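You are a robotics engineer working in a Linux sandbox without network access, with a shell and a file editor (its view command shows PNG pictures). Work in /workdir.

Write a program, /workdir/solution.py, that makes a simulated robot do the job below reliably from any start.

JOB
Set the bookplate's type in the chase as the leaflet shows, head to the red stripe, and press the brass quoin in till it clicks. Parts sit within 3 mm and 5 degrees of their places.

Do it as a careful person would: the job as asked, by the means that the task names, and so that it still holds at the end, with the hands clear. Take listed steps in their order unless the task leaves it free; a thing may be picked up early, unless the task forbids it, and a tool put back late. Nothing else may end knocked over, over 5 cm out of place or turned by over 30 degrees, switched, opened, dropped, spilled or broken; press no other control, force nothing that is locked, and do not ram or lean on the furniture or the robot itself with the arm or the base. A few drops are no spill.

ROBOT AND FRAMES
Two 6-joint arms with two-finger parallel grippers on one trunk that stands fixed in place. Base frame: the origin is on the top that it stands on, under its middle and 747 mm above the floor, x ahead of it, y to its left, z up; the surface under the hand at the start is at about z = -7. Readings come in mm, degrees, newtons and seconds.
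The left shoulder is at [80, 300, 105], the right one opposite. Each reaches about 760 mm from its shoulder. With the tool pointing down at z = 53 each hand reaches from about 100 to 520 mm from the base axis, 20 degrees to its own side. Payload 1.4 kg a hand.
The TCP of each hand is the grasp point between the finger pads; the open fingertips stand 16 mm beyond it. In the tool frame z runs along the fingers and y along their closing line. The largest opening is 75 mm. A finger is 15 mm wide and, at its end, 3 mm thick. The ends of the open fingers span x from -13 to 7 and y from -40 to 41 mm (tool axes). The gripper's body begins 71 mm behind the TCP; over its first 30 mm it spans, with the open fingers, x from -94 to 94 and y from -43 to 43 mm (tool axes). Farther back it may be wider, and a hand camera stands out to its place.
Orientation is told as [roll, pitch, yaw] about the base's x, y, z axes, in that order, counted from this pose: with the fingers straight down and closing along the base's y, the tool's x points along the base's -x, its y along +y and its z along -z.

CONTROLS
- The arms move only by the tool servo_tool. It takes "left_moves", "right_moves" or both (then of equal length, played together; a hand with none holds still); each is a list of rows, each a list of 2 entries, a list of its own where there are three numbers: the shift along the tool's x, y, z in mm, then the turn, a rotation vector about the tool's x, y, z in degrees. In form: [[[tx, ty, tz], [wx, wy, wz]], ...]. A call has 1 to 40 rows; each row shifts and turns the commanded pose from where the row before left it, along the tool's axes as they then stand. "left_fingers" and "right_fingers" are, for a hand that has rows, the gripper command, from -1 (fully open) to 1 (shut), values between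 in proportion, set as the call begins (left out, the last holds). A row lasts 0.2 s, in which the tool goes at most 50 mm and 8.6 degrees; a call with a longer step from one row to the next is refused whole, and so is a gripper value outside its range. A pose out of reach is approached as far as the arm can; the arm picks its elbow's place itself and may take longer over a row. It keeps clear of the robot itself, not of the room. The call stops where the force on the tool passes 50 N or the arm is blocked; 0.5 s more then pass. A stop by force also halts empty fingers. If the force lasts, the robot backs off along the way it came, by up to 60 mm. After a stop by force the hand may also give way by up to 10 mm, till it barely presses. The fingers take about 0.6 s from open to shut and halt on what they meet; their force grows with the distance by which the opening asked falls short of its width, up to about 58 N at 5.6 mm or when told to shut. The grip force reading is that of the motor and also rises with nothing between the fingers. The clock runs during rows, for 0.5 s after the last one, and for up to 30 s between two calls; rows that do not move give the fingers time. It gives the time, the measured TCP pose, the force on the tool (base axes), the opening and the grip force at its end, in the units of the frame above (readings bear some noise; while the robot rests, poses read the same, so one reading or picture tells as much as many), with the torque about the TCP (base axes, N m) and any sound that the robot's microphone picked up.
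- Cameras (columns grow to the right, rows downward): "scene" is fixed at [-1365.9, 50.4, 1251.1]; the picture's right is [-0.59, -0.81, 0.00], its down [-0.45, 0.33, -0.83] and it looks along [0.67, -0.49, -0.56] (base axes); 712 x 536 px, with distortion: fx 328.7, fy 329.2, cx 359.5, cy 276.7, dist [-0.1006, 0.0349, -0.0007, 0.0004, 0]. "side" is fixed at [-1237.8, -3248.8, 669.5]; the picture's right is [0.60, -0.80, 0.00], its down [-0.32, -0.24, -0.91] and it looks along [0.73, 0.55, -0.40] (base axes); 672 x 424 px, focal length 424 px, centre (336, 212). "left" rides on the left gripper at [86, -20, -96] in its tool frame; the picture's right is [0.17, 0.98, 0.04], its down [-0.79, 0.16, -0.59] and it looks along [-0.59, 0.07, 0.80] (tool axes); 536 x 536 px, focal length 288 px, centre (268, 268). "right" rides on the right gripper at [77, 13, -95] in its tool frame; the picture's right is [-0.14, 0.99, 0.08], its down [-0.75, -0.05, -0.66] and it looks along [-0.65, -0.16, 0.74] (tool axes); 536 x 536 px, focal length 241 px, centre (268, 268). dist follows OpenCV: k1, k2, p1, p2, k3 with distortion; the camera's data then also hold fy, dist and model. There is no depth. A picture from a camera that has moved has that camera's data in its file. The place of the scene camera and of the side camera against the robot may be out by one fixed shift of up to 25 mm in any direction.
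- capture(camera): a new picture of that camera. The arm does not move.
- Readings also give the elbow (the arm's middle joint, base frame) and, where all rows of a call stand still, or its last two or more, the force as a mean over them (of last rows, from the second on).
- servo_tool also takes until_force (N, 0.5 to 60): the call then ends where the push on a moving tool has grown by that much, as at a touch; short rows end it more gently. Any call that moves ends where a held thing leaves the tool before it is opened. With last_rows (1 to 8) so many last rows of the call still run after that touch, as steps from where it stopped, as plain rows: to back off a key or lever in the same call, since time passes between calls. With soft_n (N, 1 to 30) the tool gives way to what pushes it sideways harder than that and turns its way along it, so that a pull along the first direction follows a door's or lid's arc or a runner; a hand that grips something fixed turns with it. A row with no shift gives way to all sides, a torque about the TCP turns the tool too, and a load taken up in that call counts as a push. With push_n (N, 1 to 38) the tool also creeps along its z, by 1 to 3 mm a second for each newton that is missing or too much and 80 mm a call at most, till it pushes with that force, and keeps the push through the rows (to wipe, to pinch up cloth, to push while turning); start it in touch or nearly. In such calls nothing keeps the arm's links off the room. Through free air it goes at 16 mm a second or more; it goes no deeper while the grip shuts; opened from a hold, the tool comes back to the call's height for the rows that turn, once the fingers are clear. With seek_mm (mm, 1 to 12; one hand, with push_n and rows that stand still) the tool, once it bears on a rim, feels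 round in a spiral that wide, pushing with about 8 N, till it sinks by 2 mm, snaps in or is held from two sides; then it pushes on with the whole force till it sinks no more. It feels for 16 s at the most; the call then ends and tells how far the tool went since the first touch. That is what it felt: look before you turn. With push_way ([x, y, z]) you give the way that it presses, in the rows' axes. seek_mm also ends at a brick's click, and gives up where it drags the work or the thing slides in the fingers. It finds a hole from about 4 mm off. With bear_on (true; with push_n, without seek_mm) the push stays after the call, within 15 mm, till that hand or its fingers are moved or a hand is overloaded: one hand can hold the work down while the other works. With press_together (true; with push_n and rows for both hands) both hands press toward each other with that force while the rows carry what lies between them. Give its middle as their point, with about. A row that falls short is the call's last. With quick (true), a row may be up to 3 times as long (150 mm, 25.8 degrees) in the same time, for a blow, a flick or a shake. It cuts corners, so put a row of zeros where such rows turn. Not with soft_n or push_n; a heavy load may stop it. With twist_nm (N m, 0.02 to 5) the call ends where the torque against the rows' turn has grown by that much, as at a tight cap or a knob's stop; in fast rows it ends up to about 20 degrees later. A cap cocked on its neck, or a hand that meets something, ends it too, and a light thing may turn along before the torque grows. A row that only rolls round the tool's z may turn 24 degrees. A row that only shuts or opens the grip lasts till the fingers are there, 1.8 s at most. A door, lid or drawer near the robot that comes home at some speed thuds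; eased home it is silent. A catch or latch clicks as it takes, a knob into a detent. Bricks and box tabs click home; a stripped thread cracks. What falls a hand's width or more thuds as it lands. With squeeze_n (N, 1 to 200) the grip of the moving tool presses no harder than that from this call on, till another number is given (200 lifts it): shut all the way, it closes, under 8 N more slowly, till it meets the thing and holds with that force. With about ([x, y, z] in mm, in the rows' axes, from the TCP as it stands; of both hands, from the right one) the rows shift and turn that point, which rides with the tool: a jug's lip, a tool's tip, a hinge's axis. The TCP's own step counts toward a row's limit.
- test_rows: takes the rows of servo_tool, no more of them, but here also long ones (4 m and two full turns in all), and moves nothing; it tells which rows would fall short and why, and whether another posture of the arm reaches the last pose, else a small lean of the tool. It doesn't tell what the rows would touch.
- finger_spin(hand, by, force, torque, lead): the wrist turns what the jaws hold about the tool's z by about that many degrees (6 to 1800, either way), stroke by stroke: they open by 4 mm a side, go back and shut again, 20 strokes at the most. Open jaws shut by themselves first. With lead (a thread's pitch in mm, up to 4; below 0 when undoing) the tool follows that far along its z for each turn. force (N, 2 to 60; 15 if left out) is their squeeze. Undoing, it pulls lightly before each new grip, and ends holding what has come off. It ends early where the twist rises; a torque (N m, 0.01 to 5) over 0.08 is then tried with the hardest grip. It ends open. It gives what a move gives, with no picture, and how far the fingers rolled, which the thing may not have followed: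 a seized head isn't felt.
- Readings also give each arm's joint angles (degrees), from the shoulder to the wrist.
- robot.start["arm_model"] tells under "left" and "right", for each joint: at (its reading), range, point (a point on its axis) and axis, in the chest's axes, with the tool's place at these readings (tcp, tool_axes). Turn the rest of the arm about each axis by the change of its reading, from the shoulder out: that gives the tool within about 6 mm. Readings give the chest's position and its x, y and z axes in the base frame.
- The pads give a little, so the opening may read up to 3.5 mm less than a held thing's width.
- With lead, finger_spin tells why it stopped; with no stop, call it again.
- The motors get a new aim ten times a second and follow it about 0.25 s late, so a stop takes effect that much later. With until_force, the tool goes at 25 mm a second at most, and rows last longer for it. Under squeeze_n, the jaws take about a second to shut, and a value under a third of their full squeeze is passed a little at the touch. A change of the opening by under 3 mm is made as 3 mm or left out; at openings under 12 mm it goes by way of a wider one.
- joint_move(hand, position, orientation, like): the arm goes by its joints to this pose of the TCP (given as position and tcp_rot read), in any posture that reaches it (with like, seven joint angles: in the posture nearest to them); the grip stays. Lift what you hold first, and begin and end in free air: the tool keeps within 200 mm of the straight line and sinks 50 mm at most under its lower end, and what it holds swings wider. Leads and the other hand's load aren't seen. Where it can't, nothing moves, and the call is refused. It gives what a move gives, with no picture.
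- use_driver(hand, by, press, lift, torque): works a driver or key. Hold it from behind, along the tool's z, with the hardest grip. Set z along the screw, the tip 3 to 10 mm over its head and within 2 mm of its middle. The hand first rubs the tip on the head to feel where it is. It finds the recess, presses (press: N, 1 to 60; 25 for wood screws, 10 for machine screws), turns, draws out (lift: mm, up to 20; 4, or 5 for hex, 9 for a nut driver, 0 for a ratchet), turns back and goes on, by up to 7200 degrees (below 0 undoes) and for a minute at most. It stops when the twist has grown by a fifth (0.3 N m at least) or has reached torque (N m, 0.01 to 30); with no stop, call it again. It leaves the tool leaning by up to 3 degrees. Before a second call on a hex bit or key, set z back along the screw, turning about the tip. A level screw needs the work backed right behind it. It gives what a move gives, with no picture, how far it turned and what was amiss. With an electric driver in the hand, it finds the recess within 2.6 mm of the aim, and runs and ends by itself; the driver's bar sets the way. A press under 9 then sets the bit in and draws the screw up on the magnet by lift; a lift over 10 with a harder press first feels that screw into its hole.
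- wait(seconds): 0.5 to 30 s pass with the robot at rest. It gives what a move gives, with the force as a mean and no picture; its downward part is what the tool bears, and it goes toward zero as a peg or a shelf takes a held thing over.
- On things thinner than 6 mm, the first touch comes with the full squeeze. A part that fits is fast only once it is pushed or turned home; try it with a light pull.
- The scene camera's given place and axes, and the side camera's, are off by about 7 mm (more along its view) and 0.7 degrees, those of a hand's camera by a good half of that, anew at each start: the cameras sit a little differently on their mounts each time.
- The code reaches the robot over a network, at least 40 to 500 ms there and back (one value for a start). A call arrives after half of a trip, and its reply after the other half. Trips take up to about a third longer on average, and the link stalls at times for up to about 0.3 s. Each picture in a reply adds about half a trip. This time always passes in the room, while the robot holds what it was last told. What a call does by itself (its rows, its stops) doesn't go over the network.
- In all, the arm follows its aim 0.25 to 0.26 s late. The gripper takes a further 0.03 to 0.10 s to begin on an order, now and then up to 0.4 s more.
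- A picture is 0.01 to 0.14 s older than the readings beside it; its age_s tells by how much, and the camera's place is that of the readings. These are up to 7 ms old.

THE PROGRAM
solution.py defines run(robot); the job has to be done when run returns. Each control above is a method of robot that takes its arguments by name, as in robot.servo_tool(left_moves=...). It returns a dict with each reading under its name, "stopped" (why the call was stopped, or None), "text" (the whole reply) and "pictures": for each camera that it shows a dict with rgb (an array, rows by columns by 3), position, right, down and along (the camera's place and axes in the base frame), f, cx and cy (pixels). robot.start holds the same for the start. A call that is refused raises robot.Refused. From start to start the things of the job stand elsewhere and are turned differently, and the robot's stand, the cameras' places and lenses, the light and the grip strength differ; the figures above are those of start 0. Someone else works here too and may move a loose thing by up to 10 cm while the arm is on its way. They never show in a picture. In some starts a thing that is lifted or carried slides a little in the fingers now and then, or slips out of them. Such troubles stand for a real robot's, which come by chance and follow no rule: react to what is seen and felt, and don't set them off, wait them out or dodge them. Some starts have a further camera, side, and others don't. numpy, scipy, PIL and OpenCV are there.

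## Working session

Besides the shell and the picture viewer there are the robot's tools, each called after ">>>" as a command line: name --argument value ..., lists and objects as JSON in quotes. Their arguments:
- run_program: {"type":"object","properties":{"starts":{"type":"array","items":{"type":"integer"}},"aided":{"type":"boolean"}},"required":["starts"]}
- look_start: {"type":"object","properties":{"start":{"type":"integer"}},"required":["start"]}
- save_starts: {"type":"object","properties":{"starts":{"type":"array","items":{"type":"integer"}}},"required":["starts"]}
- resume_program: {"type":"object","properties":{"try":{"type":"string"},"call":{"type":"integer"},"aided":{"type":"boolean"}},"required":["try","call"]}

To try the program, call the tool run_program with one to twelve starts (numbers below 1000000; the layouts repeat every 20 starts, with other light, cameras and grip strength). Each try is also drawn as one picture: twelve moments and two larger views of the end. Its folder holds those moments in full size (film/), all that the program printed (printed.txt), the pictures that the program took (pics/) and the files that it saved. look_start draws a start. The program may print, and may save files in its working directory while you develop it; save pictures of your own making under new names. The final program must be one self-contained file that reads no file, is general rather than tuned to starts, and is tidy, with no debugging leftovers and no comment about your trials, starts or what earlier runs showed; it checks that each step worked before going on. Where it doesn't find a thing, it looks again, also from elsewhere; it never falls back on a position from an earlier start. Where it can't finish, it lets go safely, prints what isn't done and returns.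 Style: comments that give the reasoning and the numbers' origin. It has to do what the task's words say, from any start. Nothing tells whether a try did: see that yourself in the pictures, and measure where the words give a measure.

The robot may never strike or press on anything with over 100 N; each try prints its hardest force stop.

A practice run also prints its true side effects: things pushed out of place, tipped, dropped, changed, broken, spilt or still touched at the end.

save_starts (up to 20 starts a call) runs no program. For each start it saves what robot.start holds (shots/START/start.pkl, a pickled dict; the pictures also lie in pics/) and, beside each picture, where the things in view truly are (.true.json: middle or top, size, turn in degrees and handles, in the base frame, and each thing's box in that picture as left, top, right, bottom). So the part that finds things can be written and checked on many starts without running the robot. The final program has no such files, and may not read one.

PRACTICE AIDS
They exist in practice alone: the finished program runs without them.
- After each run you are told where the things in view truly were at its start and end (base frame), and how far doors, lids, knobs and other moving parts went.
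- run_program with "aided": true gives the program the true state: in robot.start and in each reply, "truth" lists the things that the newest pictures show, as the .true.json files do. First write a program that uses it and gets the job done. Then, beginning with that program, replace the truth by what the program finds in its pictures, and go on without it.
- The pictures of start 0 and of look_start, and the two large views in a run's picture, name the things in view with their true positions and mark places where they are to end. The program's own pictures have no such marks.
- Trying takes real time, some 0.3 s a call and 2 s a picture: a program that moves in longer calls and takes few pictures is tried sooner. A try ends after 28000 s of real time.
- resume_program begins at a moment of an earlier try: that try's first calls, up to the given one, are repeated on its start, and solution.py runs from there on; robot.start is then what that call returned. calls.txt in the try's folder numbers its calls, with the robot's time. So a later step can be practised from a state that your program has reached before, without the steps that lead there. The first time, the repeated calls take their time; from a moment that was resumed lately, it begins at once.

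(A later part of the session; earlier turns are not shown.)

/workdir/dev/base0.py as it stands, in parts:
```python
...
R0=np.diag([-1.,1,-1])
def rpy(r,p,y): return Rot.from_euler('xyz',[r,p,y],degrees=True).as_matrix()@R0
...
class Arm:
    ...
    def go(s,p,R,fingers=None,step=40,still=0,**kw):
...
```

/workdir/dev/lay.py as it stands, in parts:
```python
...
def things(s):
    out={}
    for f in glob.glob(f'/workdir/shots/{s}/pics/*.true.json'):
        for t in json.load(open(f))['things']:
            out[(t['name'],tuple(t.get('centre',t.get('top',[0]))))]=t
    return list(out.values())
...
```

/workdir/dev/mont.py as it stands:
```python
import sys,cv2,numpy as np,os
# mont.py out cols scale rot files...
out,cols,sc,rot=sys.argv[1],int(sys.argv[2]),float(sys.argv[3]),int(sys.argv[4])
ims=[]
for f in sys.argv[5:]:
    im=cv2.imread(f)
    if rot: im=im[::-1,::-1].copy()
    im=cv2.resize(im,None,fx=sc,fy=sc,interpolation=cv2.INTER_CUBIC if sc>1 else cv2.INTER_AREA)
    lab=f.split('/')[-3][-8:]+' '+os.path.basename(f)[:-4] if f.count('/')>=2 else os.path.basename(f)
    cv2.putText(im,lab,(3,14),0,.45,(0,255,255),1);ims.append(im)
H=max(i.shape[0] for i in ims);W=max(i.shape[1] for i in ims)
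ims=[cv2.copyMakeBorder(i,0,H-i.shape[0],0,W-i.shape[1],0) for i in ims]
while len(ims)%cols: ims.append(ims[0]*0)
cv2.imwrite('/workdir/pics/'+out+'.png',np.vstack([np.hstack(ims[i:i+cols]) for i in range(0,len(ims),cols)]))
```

View /workdir/pics/m.png

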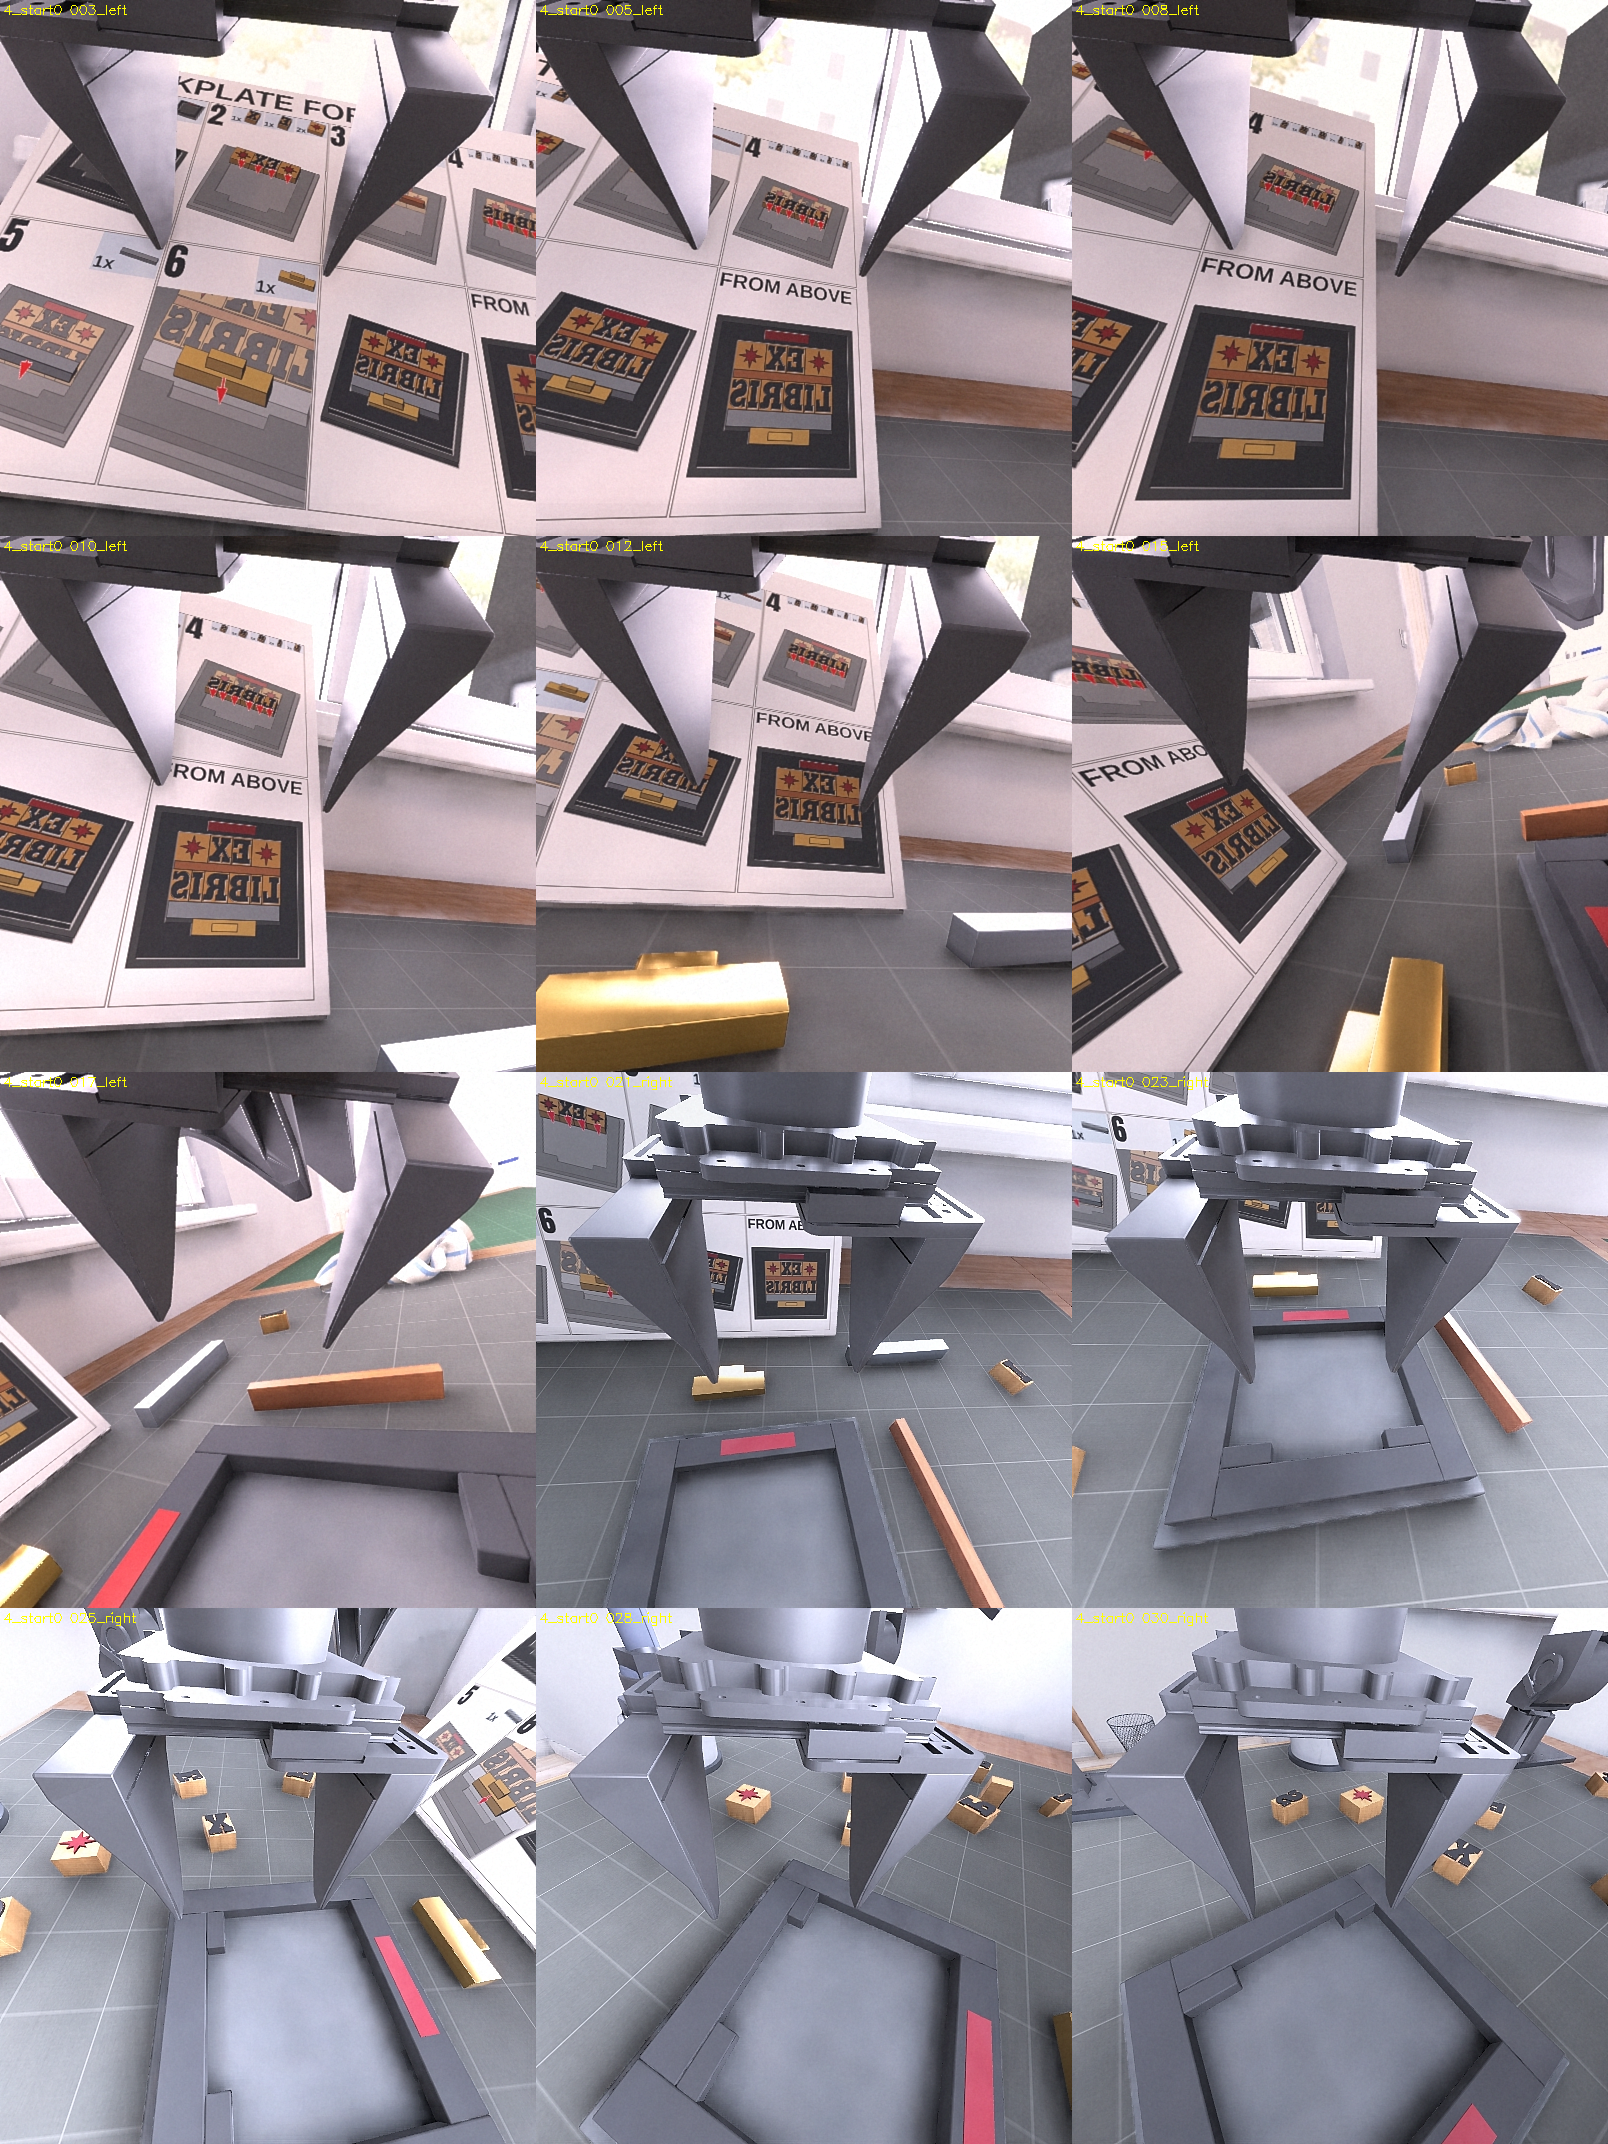

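```bash
cd /workdir && python3 -c "
import cv2,numpy as np
a=cv2.imread('runs/004_start0/pics/008_left.png')[::-1,::-1]
H=cv2.getPerspectiveTransform(np.float32([[118,308],[284,318],[291,499],[63,499]]),np.float32([[20,20],[716,20],[716,656],[20,656]]))
a=cv2.warpPerspective(a,H,(740,680),flags=cv2.INTER_CUBIC)
b=cv2.imread('runs/004_start0/pics/003_left.png')[::-1,::-1][250:476,110:330]
b=cv2.resize(b,(660,680),interpolation=cv2.INTER_CUBIC)
cv2.imwrite('pics/m.png',cv2.convertScaleAbs(np.hstack([a,b]),alpha=1.5))
"
python3 -c "
import sys; sys.path.insert(0,'dev')
from lay import *
names=['type chase','star block']+['letter %s block'%c for c in 'exlibrsfp']+['wooden reglet','metal furniture bar','spring quoin']
print(names)
for s in range(20):
    T={t['name']:t for t in things(s)}
    print(s,T['type chase']['foot_top_z'],' '.join('x'.join('%d'%v for v in T[n]['size']) if n in T else '--------' for n in names))
for s in range(20):
    for t in things(s):
        if not any(k in t['name'] for k in ['block','chase','reglet','bar','quoin']) and t['centre'][2]>-50: print(s,t['name'],t['centre'],t.get('size'),t.get('top_z'),end='; ')
    print()
"
```

```text
['type chase', 'star block', 'letter e block', 'letter x block', 'letter l block', 'letter i block', 'letter b block', 'letter r block', 'letter s block', 'letter f block', 'letter p block', 'wooden reglet', 'metal furniture bar', 'spring quoin']
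0 [-7.0, 15.0] 174x159x22 -------- 22x32x21 25x32x21 -------- 13x32x21 24x32x21 26x32x21 20x32x21 18x32x23 31x35x22 117x8x19 117x16x19 65x15x32
1 [-9.0, 13.0] 175x160x22 35x32x21 22x32x21 25x32x21 21x32x21 -------- 24x32x21 27x32x21 20x32x21 -------- 29x33x21 117x8x19 117x16x19 65x15x32
2 [-1.0, 22.0] 184x169x23 37x34x23 24x34x23 27x34x23 22x34x23 14x34x23 25x34x23 28x34x23 21x34x23 19x34x23 31x35x25 124x9x20 124x17x20 69x16x34
3 [-9.0, 16.0] 198x181x25 39x36x24 25x36x24 29x36x24 24x36x24 15x36x24 27x36x24 30x36x24 -------- 19x34x24 31x35x23 133x10x21 133x18x21 74x17x36
4 [-2.0, 23.0] 196x179x25 39x36x24 25x36x24 28x36x24 24x36x24 15x36x24 27x36x24 30x36x24 22x36x24 21x37x25 30x34x22 132x9x21 132x18x21 73x17x36
5 [-9.0, 16.0] 202x185x26 40x37x25 26x37x25 29x37x25 -------- 15x37x25 28x37x25 31x37x25 23x37x25 18x32x25 30x34x24 136x10x22 136x18x22 76x17x37
6 [-4.0, 18.0] 174x159x22 35x32x21 22x32x21 25x32x21 21x32x21 13x32x21 24x32x21 26x32x21 20x32x21 20x35x23 29x33x24 117x8x19 117x16x19 65x15x32
7 [-6.0, 18.0] 186x170x23 37x34x23 -------- 27x34x23 22x34x23 14x34x23 25x34x23 28x34x23 21x34x23 20x35x24 29x33x22 125x9x20 125x17x20 70x16x34
8 [-5.0, 18.0] 177x162x22 35x32x22 23x32x22 26x32x22 21x32x22 13x32x22 24x32x22 27x32x22 -------- 19x34x23 29x33x23 119x9x19 119x16x19 66x15x32
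9 [-4.0, 20.0] 184x169x23 37x34x23 24x34x23 27x34x23 22x34x23 14x34x23 25x34x23 28x34x23 21x34x23 20x35x24 32x37x23 124x9x20 124x17x20 69x16x34
10 [-9.0, 15.0] 186x170x23 37x34x23 24x34x23 27x34x23 22x34x23 14x34x23 25x34x23 28x34x23 21x34x23 21x36x23 31x35x22 125x9x20 125x17x20 70x16x34
11 [-9.0, 16.0] 200x183x25 40x36x24 26x36x24 29x36x24 24x36x24 15x36x24 27x36x24 30x36x24 22x36x24 20x34x21 29x32x22 134x10x21 134x18x21 75x17x36
12 [-5.0, 17.0] 175x160x22 35x32x21 22x32x21 25x32x21 21x32x21 13x32x21 24x32x21 27x32x21 20x32x21 21x36x23 28x32x22 117x8x19 117x16x19 65x15x32
13 [-3.0, 22.0] 198x182x25 40x36x24 25x36x24 29x36x24 -------- 15x36x24 27x36x24 30x36x24 22x36x24 19x33x22 31x35x22 133x10x21 133x18x21 74x17x36
14 [-9.0, 14.0] 183x167x23 36x33x22 23x33x22 26x33x22 -------- -------- 25x33x22 28x33x22 21x33x22 18x32x24 29x33x23 123x9x20 123x17x20 68x16x33
15 [0.0, 25.0] 200x183x25 40x36x24 -------- -------- 24x36x24 15x36x24 -------- -------- -------- 18x32x21 31x35x23 134x10x21 134x18x21 75x17x36
16 [-4.0, 18.0] 176x162x22 35x32x22 23x32x22 25x32x22 21x32x22 13x32x22 -------- 27x32x22 20x32x22 -------- 30x34x23 118x8x19 118x16x19 66x15x32
17 [0.0, 25.0] 199x182x25 40x36x24 -------- 29x36x24 -------- 15x36x24 27x36x24 30x36x24 22x36x24 18x32x25 28x31x22 134x10x21 134x18x21 75x17x36
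18 [-10.0, 15.0] 194x178x25 39x35x24 -------- -------- 23x35x24 15x35x24 26x35x24 -------- -------- -------- 29x33x22 130x9x21 130x18x21 73x17x35
19 [0.0, 22.0] 180x165x23 36x33x22 23x33x22 -------- 22x33x22 13x33x22 25x33x22 27x33x22 20x33x22 20x36x21 29x33x21 121x9x19 121x16x19 67x15x33
0 linen cloth [414.0, -525.0, 14.0] None 65.0; 0 bookplate leaflet [582.0, 69.0, 116.0] [388.0, 178.0, 245.0] None; 
1 marble bookend [477.0, -435.0, 58.0] [85.0, 64.0, 135.0] None; 1 bookplate leaflet [535.0, 175.0, 127.0] [431.0, 198.0, 272.0] None; 1 glue bottle [503.0, -156.0, 78.0] [66.0, 42.0, 175.0] None; 

3 bookplate leaflet [604.0, -141.0, 127.0] [430.0, 197.0, 272.0] None; 
4 spray bottle [528.0, 320.0, 133.0] [111.0, 58.0, 270.0] None; 
5 linen cloth [326.0, -387.0, 12.0] None 63.0; 5 bookplate leaflet [600.0, 190.0, 132.0] [447.0, 205.0, 283.0] None; 
6 glue bottle [561.0, 405.0, 83.0] [66.0, 42.0, 175.0] None; 
7 linen cloth [404.0, -552.0, 15.0] None 66.0; 
8 linen cloth [316.0, -533.0, 16.0] None 67.0; 


11 linen cloth [362.0, -457.0, 12.0] None 63.0; 

13 linen cloth [409.0, -515.0, 18.0] None 69.0; 
14 linen cloth [276.0, -432.0, 12.0] None 63.0; 14 bookplate leaflet [604.0, 86.0, 132.0] [446.0, 205.0, 282.0] None; 
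15 bookplate leaflet [530.0, 62.0, 143.0] [452.0, 207.0, 285.0] None; 15 linen cloth [395.0, -539.0, 21.0] None 72.0; 15 marble bookend [470.0, 469.0, 67.0] [85.0, 64.0, 135.0] None; 15 marble bookend [662.0, -509.0, 67.0] [85.0, 64.0, 135.0] None; 
16 bookplate leaflet [519.0, 167.0, 118.0] [389.0, 178.0, 246.0] None; 16 linen cloth [262.0, -353.0, 16.0] None 68.0; 
17 marble bookend [398.0, 509.0, 67.0] [85.0, 64.0, 135.0] None; 17 linen cloth [322.0, -481.0, 21.0] None 72.0; 17 glue bottle [611.0, -481.0, 87.0] [66.0, 42.0, 175.0] None; 
18 linen cloth [327.0, -458.0, 11.0] None 62.0; 18 glue bottle [603.0, -346.0, 78.0] [66.0, 42.0, 175.0] None; 18 bookplate leaflet [581.0, 69.0, 133.0] [452.0, 207.0, 285.0] None; 
19 linen cloth [265.0, -529.0, 20.0] None 72.0; 19 bookplate leaflet [574.0, -17.0, 138.0] [439.0, 201.0, 277.0] None; 
```

View /workdir/pics/m.png

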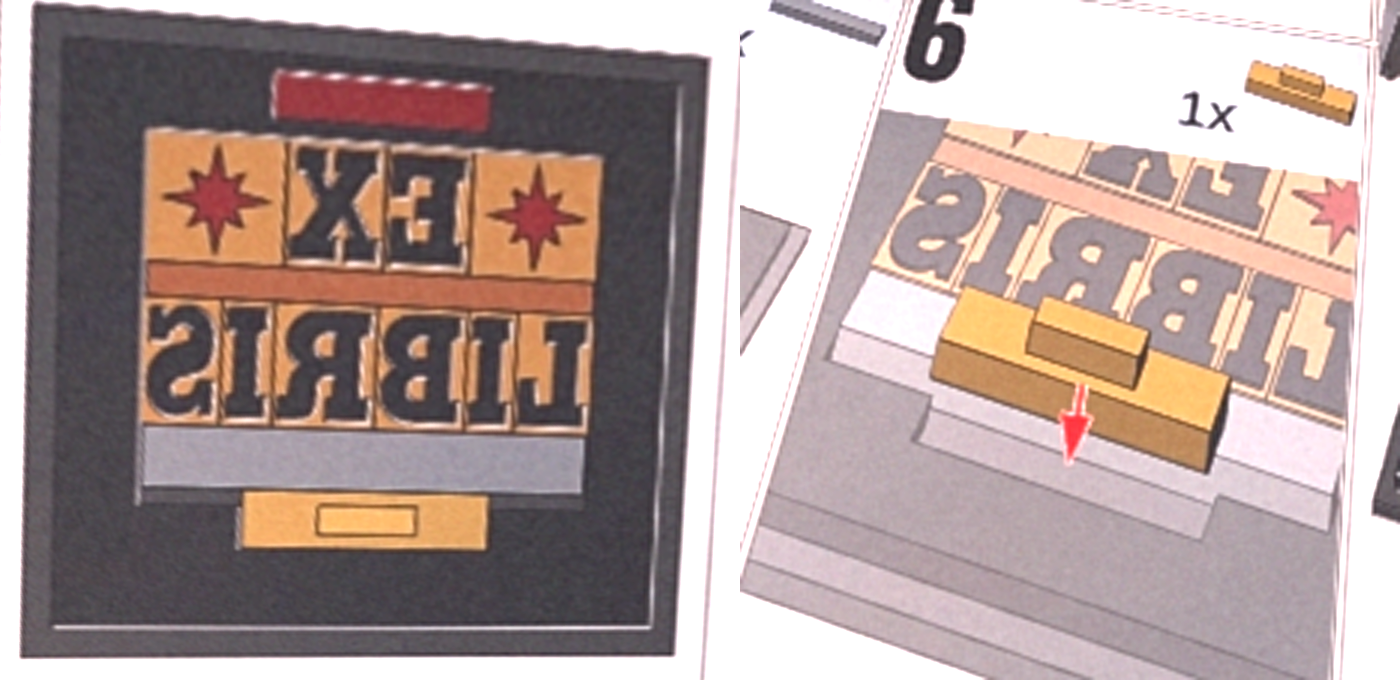

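>>> save_starts --starts '[20,21,22,23,25,26,40,41,45,60,1000,1005]'

```text
shots/20: start.pkl, pics/000_scene.true.json, pics/000_right.true.json, pics/000_left.true.json, pics/000_side.true.json
shots/21: start.pkl, pics/000_scene.true.json, pics/000_right.true.json, pics/000_left.true.json, pics/000_side.true.json
shots/22: start.pkl, pics/000_scene.true.json, pics/000_right.true.json, pics/000_left.true.json, pics/000_side.true.json
shots/23: start.pkl, pics/000_scene.true.json, pics/000_right.true.json, pics/000_left.true.json, pics/000_side.true.json
shots/25: start.pkl, pics/000_scene.true.json, pics/000_right.true.json, pics/000_left.true.json, pics/000_side.true.json
shots/26: start.pkl, pics/000_scene.true.json, pics/000_right.true.json, pics/000_left.true.json, pics/000_side.true.json
shots/40: start.pkl, pics/000_scene.true.json, pics/000_right.true.json, pics/000_left.true.json, pics/000_side.true.json
shots/41: start.pkl, pics/000_scene.true.json, pics/000_right.true.json, pics/000_left.true.json, pics/000_side.true.json
shots/45: start.pkl, pics/000_scene.true.json, pics/000_right.true.json, pics/000_left.true.json, pics/000_side.true.json
shots/60: start.pkl, pics/000_scene.true.json, pics/000_right.true.json, pics/000_left.true.json, pics/000_side.true.json
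shots/1000: start.pkl, pics/000_scene.true.json, pics/000_right.true.json, pics/000_left.true.json, pics/000_side.true.json
shots/1005: start.pkl, pics/000_scene.true.json, pics/000_right.true.json, pics/000_left.true.json, pics/000_side.true.json
```

```bash
cd /workdir && python3 -c "
import sys,pickle; sys.path.insert(0,'dev')
from lay import *
from base0 import *
for s in (0,20,40,60,1000,5,25,45,1005,1,21,41):
    print(s,' '.join('%s%s%s/%d'%(t['name'].replace('letter ','').replace(' block','')[:6],'*' if t.get('tilt',0)>20 else '',[int(v) for v in t['centre'][:2]],t.get('yaw',0)) for t in things(s) if t['centre'][2]>-50).replace(', ',','),[(t['size'],t['foot_top_z']) for t in things(s) if 'chase' in t['name']])
for s in list(range(12))+[20,40]:
    S=pickle.load(open(f'shots/{s}/start.pkl','rb'))
    o=''
    for h in('left','right'):
        p=S['pictures'][h];R=rpy(*S[h+'_tcp_rot'])
        o+=' %s %s f%d %s %s'%((R.T@(p['position']-S[h+'_position'])).round(0),(R.T@p['along']).round(2),p['f'],p['rgb'].shape[:2],p.get('dist'))
    print(s,o,S['pictures']['scene']['position'])
"
python3 dev/mont.py m 6 0.55 1 shots/{2,3,4,5,6,7,8,9,10,11,12,13,14,15,16,17,18,19}/pics/000_left.png shots/{20,21,22,23,25,26,40,41,45,60,1000,1005}/pics/000_right.png
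```

```text
0 type c[335,-98]/-75 e[199,121]/127 x[254,42]/27 i[399,266]/-26 b[121,164]/69 r[296,286]/-86 i[509,-332]/-60 s[139,-81]/-153 wooden[380,-218]/-159 metal [521,-210]/-74 spring*[454,-38]/106 f*[334,217]/-77 p[329,160]/-103 linen [414,-525]/0 bookpl[582,69]/-77 [([174.0, 159.0, 22.0], [-7.0, 15.0])]
20 type c[335,-98]/-75 e[199,121]/127 x[254,42]/27 i[399,266]/-26 b[121,164]/69 r[296,286]/-86 i[509,-332]/-60 s[139,-81]/-153 wooden[380,-218]/-159 metal [521,-210]/-74 spring*[454,-38]/106 f*[334,217]/-77 p[329,160]/-103 linen [414,-525]/0 bookpl[582,69]/-77 [([174.0, 159.0, 22.0], [-7.0, 15.0])]
40 type c[335,-98]/-75 e[199,121]/127 i[399,266]/-26 b[121,164]/69 r[296,286]/-86 i[509,-332]/-60 s[139,-81]/-153 wooden[380,-218]/-159 metal [521,-210]/-74 spring*[454,-38]/106 f*[334,217]/-77 p[329,160]/-103 linen [414,-525]/0 bookpl[582,69]/-77 [([174.0, 159.0, 22.0], [-7.0, 15.0])]
60 type c[335,-98]/-75 e[199,121]/127 x[254,42]/27 i[399,266]/-26 b[121,164]/69 r[296,286]/-86 i[509,-332]/-60 s[139,-81]/-153 wooden[380,-218]/-159 metal [521,-210]/-74 spring*[454,-38]/106 f*[334,217]/-77 p[329,160]/-103 linen [414,-525]/0 bookpl[582,69]/-77 [([174.0, 159.0, 22.0], [-7.0, 15.0])]
1000 type c[335,-98]/-75 e[199,121]/127 i[399,266]/-26 b[121,164]/69 i[509,-332]/-60 s[139,-81]/-153 wooden[380,-218]/-159 metal [521,-210]/-74 spring*[454,-38]/106 p[329,160]/-103 linen [414,-525]/0 bookpl[582,69]/-77 [([174.0, 159.0, 22.0], [-7.0, 15.0])]
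5 type c[358,73]/174 star[218,340]/122 e[170,191]/-116 x[174,-216]/154 i[441,456]/23 b[196,107]/22 r[135,399]/150 i[318,-253]/62 s[367,366]/170 wooden[400,-164]/-94 metal [194,-99]/131 spring*[620,-131]/136 p*[404,238]/-137 linen [326,-387]/0 f[288,382]/-67 bookpl[600,190]/-83 [([202.0, 185.0, 26.0], [-9.0, 16.0])]
25 type c[358,73]/174 star[218,340]/122 e[170,191]/-116 x[174,-216]/154 l[341,-64]/163 i[441,456]/23 b[196,107]/22 r[135,399]/150 i[318,-253]/62 s[367,366]/170 wooden[400,-164]/-94 metal [194,-99]/131 spring*[620,-131]/136 p*[404,238]/-137 linen [326,-387]/0 f[288,382]/-67 [([202.0, 185.0, 26.0], [-9.0, 16.0])]
45 type c[358,73]/174 star[218,340]/122 e[170,191]/-116 x[174,-216]/154 l[341,-64]/163 i[441,456]/23 b[196,107]/22 r[135,399]/150 i[318,-253]/62 s[367,366]/170 wooden[400,-164]/-94 metal [194,-99]/131 spring*[620,-131]/136 p*[404,238]/-137 linen [326,-387]/0 f[288,382]/-67 [([202.0, 185.0, 26.0], [-9.0, 16.0])]
1005 type c[358,73]/174 star[218,340]/122 e[170,191]/-116 x[174,-216]/154 star[172,291]/-92 l[341,-64]/163 i[441,456]/23 b[196,107]/22 r[135,399]/150 i[318,-253]/62 s[367,366]/170 wooden[400,-164]/-94 metal [194,-99]/131 spring*[620,-131]/136 p*[404,238]/-137 linen [326,-387]/0 [([202.0, 185.0, 26.0], [-9.0, 16.0])]
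1 type c[168,-9]/-88 star[444,-257]/-143 e[304,237]/-42 x[234,421]/-132 star[23,455]/-97 l[355,524]/161 b[340,376]/-21 r[369,104]/-114 s[395,-222]/-27 wooden[309,101]/95 metal [270,-197]/-83 spring*[381,-138]/153 p*[382,273]/-109 marble[477,-435]/-49 bookpl[535,175]/-90 glue b[503,-156]/106 [([175.0, 160.0, 22.0], [-9.0, 13.0])]
21 type c[168,-9]/-88 star[444,-257]/-143 e[304,237]/-42 x[234,421]/-132 star[23,455]/-97 l[355,524]/161 i[158,169]/-150 b[340,376]/-21 r[369,104]/-114 i[143,244]/-27 s[395,-222]/-27 wooden[309,101]/95 metal [270,-197]/-83 spring*[381,-138]/153 p*[382,273]/-109 marble[477,-435]/-49 [([175.0, 160.0, 22.0], [-9.0, 13.0])]
41 type c[168,-9]/-88 star[444,-257]/-143 e[304,237]/-42 x[234,421]/-132 star[23,455]/-97 l[355,524]/161 b[340,376]/-21 r[369,104]/-114 s[395,-222]/-27 wooden[309,101]/95 metal [270,-197]/-83 spring*[381,-138]/153 p*[382,273]/-109 marble[477,-435]/-49 bookpl[535,175]/-90 glue b[503,-156]/106 [([175.0, 160.0, 22.0], [-9.0, 13.0])]
0  [ 87. -21. -96.] [-0.59  0.07  0.8 ] f288 (536, 536) None [ 76.  13. -94.] [-0.65 -0.16  0.74] f241 (536, 536) None [-1365.9    50.4  1251.1]
1  [ 77. -14. -93.] [-0.65  0.15  0.74] f254 (536, 536) None [ 81.  21. -94.] [-0.63 -0.06  0.77] f296 (536, 536) None [-1678.9   383.9  1236.8]
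2  [ 81. -11. -94.] [-0.6   0.19  0.78] f256 (536, 536) None [ 77.  20. -95.] [-0.62 -0.18  0.77] f281 (536, 536) None [-1420.3   535.8  1447.5]
3  [ 82. -16. -94.] [-0.59  0.08  0.8 ] f241 (536, 536) None [ 84.  13. -92.] [-0.58 -0.09  0.81] f286 (536, 536) None [-958.8  482.8 1494.7]
4  [ 88. -13. -96.] [-0.69  0.2   0.7 ] f257 (536, 536) None [ 79.  19. -94.] [-0.57 -0.16  0.81] f265 (536, 536) None [-1362.4   472.8  1517.4]
5  [ 79. -13. -96.] [-0.66  0.12  0.74] f280 (536, 536) None [ 78.  14. -93.] [-0.7  -0.15  0.7 ] f267 (536, 536) None [-1943.    309.9  1407.6]
6  [ 84. -23. -95.] [-0.64  0.17  0.75] f240 (536, 536) None [ 78.  18. -92.] [-0.65 -0.2   0.74] f302 (536, 536) None [-1796.     -3.6   676.1]
7  [ 85. -14. -92.] [-0.64  0.18  0.75] f261 (536, 536) None [ 78.  12. -91.] [-0.57 -0.16  0.81] f292 (536, 536) None [-1029.9    65.9  1544.2]
8  [ 79. -22. -97.] [-0.65  0.15  0.74] f304 (536, 536) None [ 76.  13. -92.] [-0.63 -0.08  0.77] f245 (536, 536) None [-1338.3   159.1  1450.9]
9  [ 88. -17. -96.] [-0.62  0.12  0.77] f281 (536, 536) None [ 83.  15. -96.] [-0.7  -0.12  0.7 ] f264 (536, 536) None [ 516.4  416.7 1443. ]
10  [ 79. -11. -96.] [-0.6   0.13  0.79] f247 (536, 536) None [ 82.  20. -91.] [-0.65 -0.16  0.74] f301 (536, 536) None [-1574.    120.6   995.9]
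11  [ 87. -21. -96.] [-0.68  0.16  0.72] f264 (536, 536) None [ 80.  12. -92.] [-0.7  -0.12  0.7 ] f295 (536, 536) None [-1660.1   176.3   906.9]
20  [ 84. -20. -97.] [-0.58  0.18  0.8 ] f301 (536, 536) None [ 84.  13. -97.] [-0.59 -0.12  0.8 ] f277 (536, 536) None [-1592.1    56.1   891. ]
40  [ 82. -13. -97.] [-0.65  0.07  0.75] f274 (536, 536) None [ 78.  13. -93.] [-0.67 -0.13  0.73] f254 (536, 536) None [-1461.5   -84.5  1307. ]
```

View /workdir/pics/m.png

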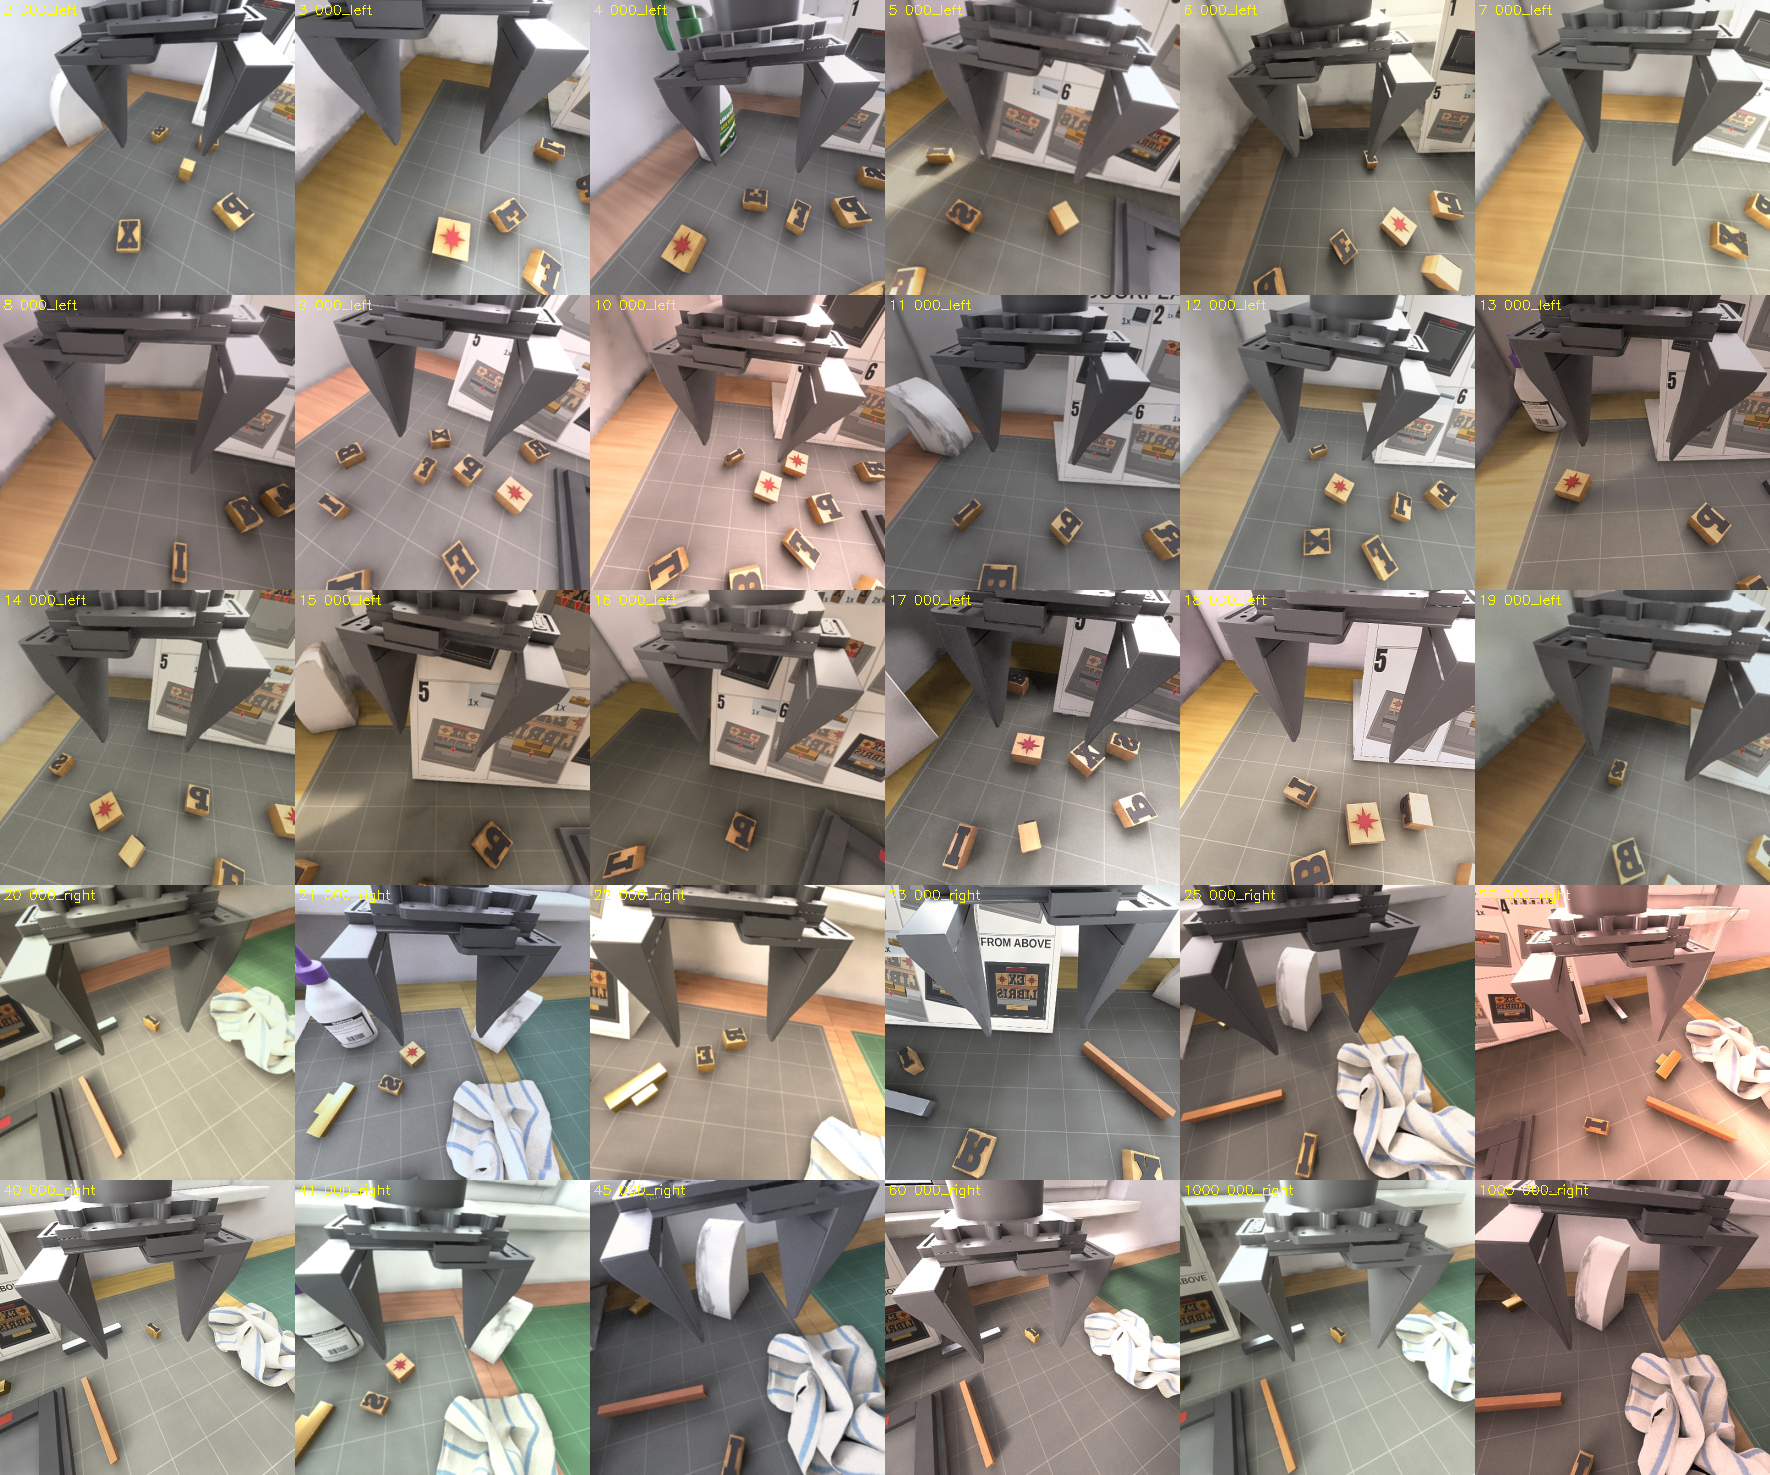

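```bash
cd /workdir && cat > dev/t_kin.py <<'E'
import pickle,numpy as np
from base0 import *
np.set_printoptions(precision=3,suppress=True,linewidth=150)
def zero(m):
    # move the model to q = (0,0,0,90,90,90,0): tool down, upper arm upright
    q0=[0,0,0,90,90,90,0]
    R=np.eye(3);t=np.zeros(3);P=[];A=[]
    for i in range(7):
        if i==2: continue
        p=np.array(m['point'][i]);a=np.array(m['axis'][i]);a/=np.linalg.norm(a)
        P.append(R@p+t);A.append(R@a)
        Ri=Rot.from_rotvec(a*(q0[i]-m['at'][i]),degrees=True).as_matrix()
        t=t+R@(p-Ri@p);R=R@Ri
    return np.array(P),np.array(A),R@m['tcp']+t,R@np.array(m['tool_axes']).T
for h in('left','right'):
    Z=[zero(pickle.load(open(f'/workdir/shots/{s}/start.pkl','rb'))['arm_model'][h]) for s in range(20)]
    for k in range(4):
        a=np.array([z[k] for z in Z]);print(h,k,a.mean(0).round(3).tolist(),a.std(0).max())
for s in range(20):
    S=pickle.load(open(f'/workdir/shots/{s}/start.pkl','rb'));print(s,S['left_position'],S['right_position'],S['chest position'],S['left_tcp_rot'])
E
cd dev; python3 t_kin.py
```

```text
left 0 [[60.0, 300.0, -40.9], [79.995, 299.985, 0.0], [79.984, 299.986, 264.04], [324.99, 299.974, 324.043], [364.479, 299.998, 250.035], [324.974, 299.995, 214.742]] 0.04163244378895981
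left 1 [[0.0, 0.0, -1.0], [0.0, 1.0, 0.0], [0.0, 1.0, 0.0], [0.0, 1.0, 0.0], [1.0, -0.0, 0.0], [-0.0, 0.0, 1.0]] 0.00010272657078977354
left 2 [280.989, 300.007, 83.74] 0.037222565156703975
left 3 [[-1.0, 0.0, 0.0], [-0.0, 1.0, -0.0], [-0.0, 0.0, -1.0]] 0.00011095437751145432
right 0 [[60.0, -300.0, -40.9], [80.0, -299.977, 0.0], [79.983, -299.969, 264.029], [324.986, -299.975, 324.025], [364.506, -299.992, 250.035], [324.989, -299.987, 214.724]] 0.0437550418372032
right 1 [[0.0, 0.0, 1.0], [-0.0, 1.0, 0.0], [-0.0, 1.0, 0.0], [-0.0, 1.0, 0.0], [-1.0, -0.0, -0.0], [0.0, -0.0, -1.0]] 8.612404046256574e-05
right 2 [280.993, -300.002, 83.721] 0.03933313696358945
right 3 [[-1.0, 0.0, 0.0], [0.0, 1.0, -0.0], [-0.0, -0.0, -1.0]] 8.547503041086047e-05
0 [397.6, 297.7, 137.7] [398.3, -297.8, 130.6] [-0.0, -0.1, 105.0] [-0.2, 0.1, 0.1]
1 [398.5, 298.0, 131.1] [399.4, -297.7, 130.5] [-0.1, 0.0, 105.0] [-0.2, -0.1, 0.1]
2 [397.5, 297.7, 132.6] [398.2, -298.1, 130.9] [0.1, 0.0, 104.8] [-0.2, 0.1, 0.1]
3 [399.4, 297.5, 111.7] [400.0, -297.8, 130.2] [-0.2, 0.0, 104.7] [-0.3, -0.3, 0.0]
4 [388.5, 219.5, 131.8] [398.2, -298.0, 130.9] [-0.1, -0.1, 105.0] [-0.2, 0.0, -0.2]
5 [398.6, 297.7, 131.4] [397.1, -298.0, 130.9] [-0.1, -0.1, 105.0] [-0.2, -0.1, 0.1]
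6 [398.1, 297.8, 134.7] [398.0, -298.1, 130.6] [0.1, -0.1, 105.0] [-0.2, 0.0, 0.1]
7 [399.2, 298.0, 123.2] [398.4, -297.6, 130.8] [-0.2, -0.1, 105.0] [-0.1, -0.3, 0.1]
8 [398.0, 297.9, 135.0] [398.3, -297.7, 130.8] [0.1, 0.0, 104.9] [-0.2, 0.0, 0.1]
9 [398.6, 297.7, 126.3] [397.4, -298.3, 129.9] [-0.1, -0.2, 105.0] [-0.2, -0.2, 0.1]
10 [399.7, 297.6, 108.5] [398.5, -298.0, 130.7] [-0.3, -0.0, 105.0] [-0.3, -0.4, 0.1]
11 [397.5, 297.6, 132.8] [398.7, -298.1, 130.9] [-0.1, 0.0, 105.0] [-0.2, 0.1, 0.1]
12 [398.8, 298.0, 120.5] [397.3, -297.6, 129.8] [-0.0, -0.1, 105.1] [-0.2, -0.2, 0.2]
13 [397.1, 298.2, 136.4] [397.8, -298.0, 131.2] [0.1, 0.1, 104.7] [-0.1, 0.1, 0.2]
14 [397.7, 298.2, 132.5] [398.2, -298.2, 130.8] [0.1, -0.0, 104.9] [-0.2, 0.1, 0.2]
15 [389.2, 219.4, 136.0] [397.4, -298.2, 131.3] [-0.1, 0.2, 104.9] [-0.3, -0.2, -0.1]
16 [398.6, 297.5, 131.2] [398.3, -297.7, 131.0] [-0.2, 0.2, 104.9] [-0.2, -0.1, 0.1]
17 [399.1, 297.7, 115.6] [398.3, -297.6, 130.6] [0.0, 0.1, 105.2] [-0.1, -0.4, 0.0]
18 [399.2, 297.6, 118.4] [397.4, -298.4, 131.9] [0.0, 0.0, 105.2] [-0.1, -0.3, 0.1]
19 [397.3, 297.9, 131.9] [398.0, -297.9, 131.1] [0.2, -0.0, 105.0] [-0.1, 0.2, 0.2]
```

```bash
cd /workdir && cat >> dev/base0.py <<'E'
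def Rx(a): return Rot.from_euler('x',a,degrees=True).as_matrix()
def Ry(a): return Rot.from_euler('y',a,degrees=True).as_matrix()
def Rz(a): return Rot.from_euler('z',a,degrees=True).as_matrix()
def fk(h,q):
    sg=1 if h=='left' else -1
    A=Rz(q[0]);p=np.array([60,300*sg,105.])+A@[20,0,0]
    A=A@Ry(q[1]);p=p+A@[0,0,264]
    A=A@Ry(q[2]-90);p=p+A@[245,0,60]
    A=A@Ry(q[3]-90);p=p+A@[0,0,-74]
    A=A@Rx(q[4])@Rz(q[5]);p=p+A@[-44,0,-166.3]
    return p,A@R0
LOG=[]
def snap(a):
    r=a.robot.capture(camera=a.h);p=r['pictures'][a.h]
    LOG.append(dict(h=a.h,pic=p,r={k:v for k,v in a.r.items() if k not in('pictures','truth')},truth=r.get('truth')))
def dump(): pickle.dump(LOG,open('log.pkl','wb'))
E
cat dev/base0.py > solution.py; cat >> solution.py <<'E'
def run(robot):
    for h,sg in(('left',1),('right',-1)):
        a=Arm(robot,h)
        snap(a)
        for q in ([0,5,87,85,0,0],[0,5,87,85,0,80],[10,-25,115,85,0,105],[0,-25,115,85,0,0],[-30,-25,115,85,0,-100],[-45,-20,110,85,0,-30],[-45,5,87,85,0,-80],[-45,5,87,85,0,0],[-45,5,87,85,0,60],[-20,5,87,85,0,-30],[-20,0,115,65,0,-30],[-20,0,110,60,25,-90],[-20,0,110,60,-25,90],[0,-20,110,85,0,0]):
            q=np.array(q,float)*[sg,1,1,1,sg,sg]
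            a.go(*fk(h,q),still=1);snap(a)
    dump()
E
```

```text
(no output)
```

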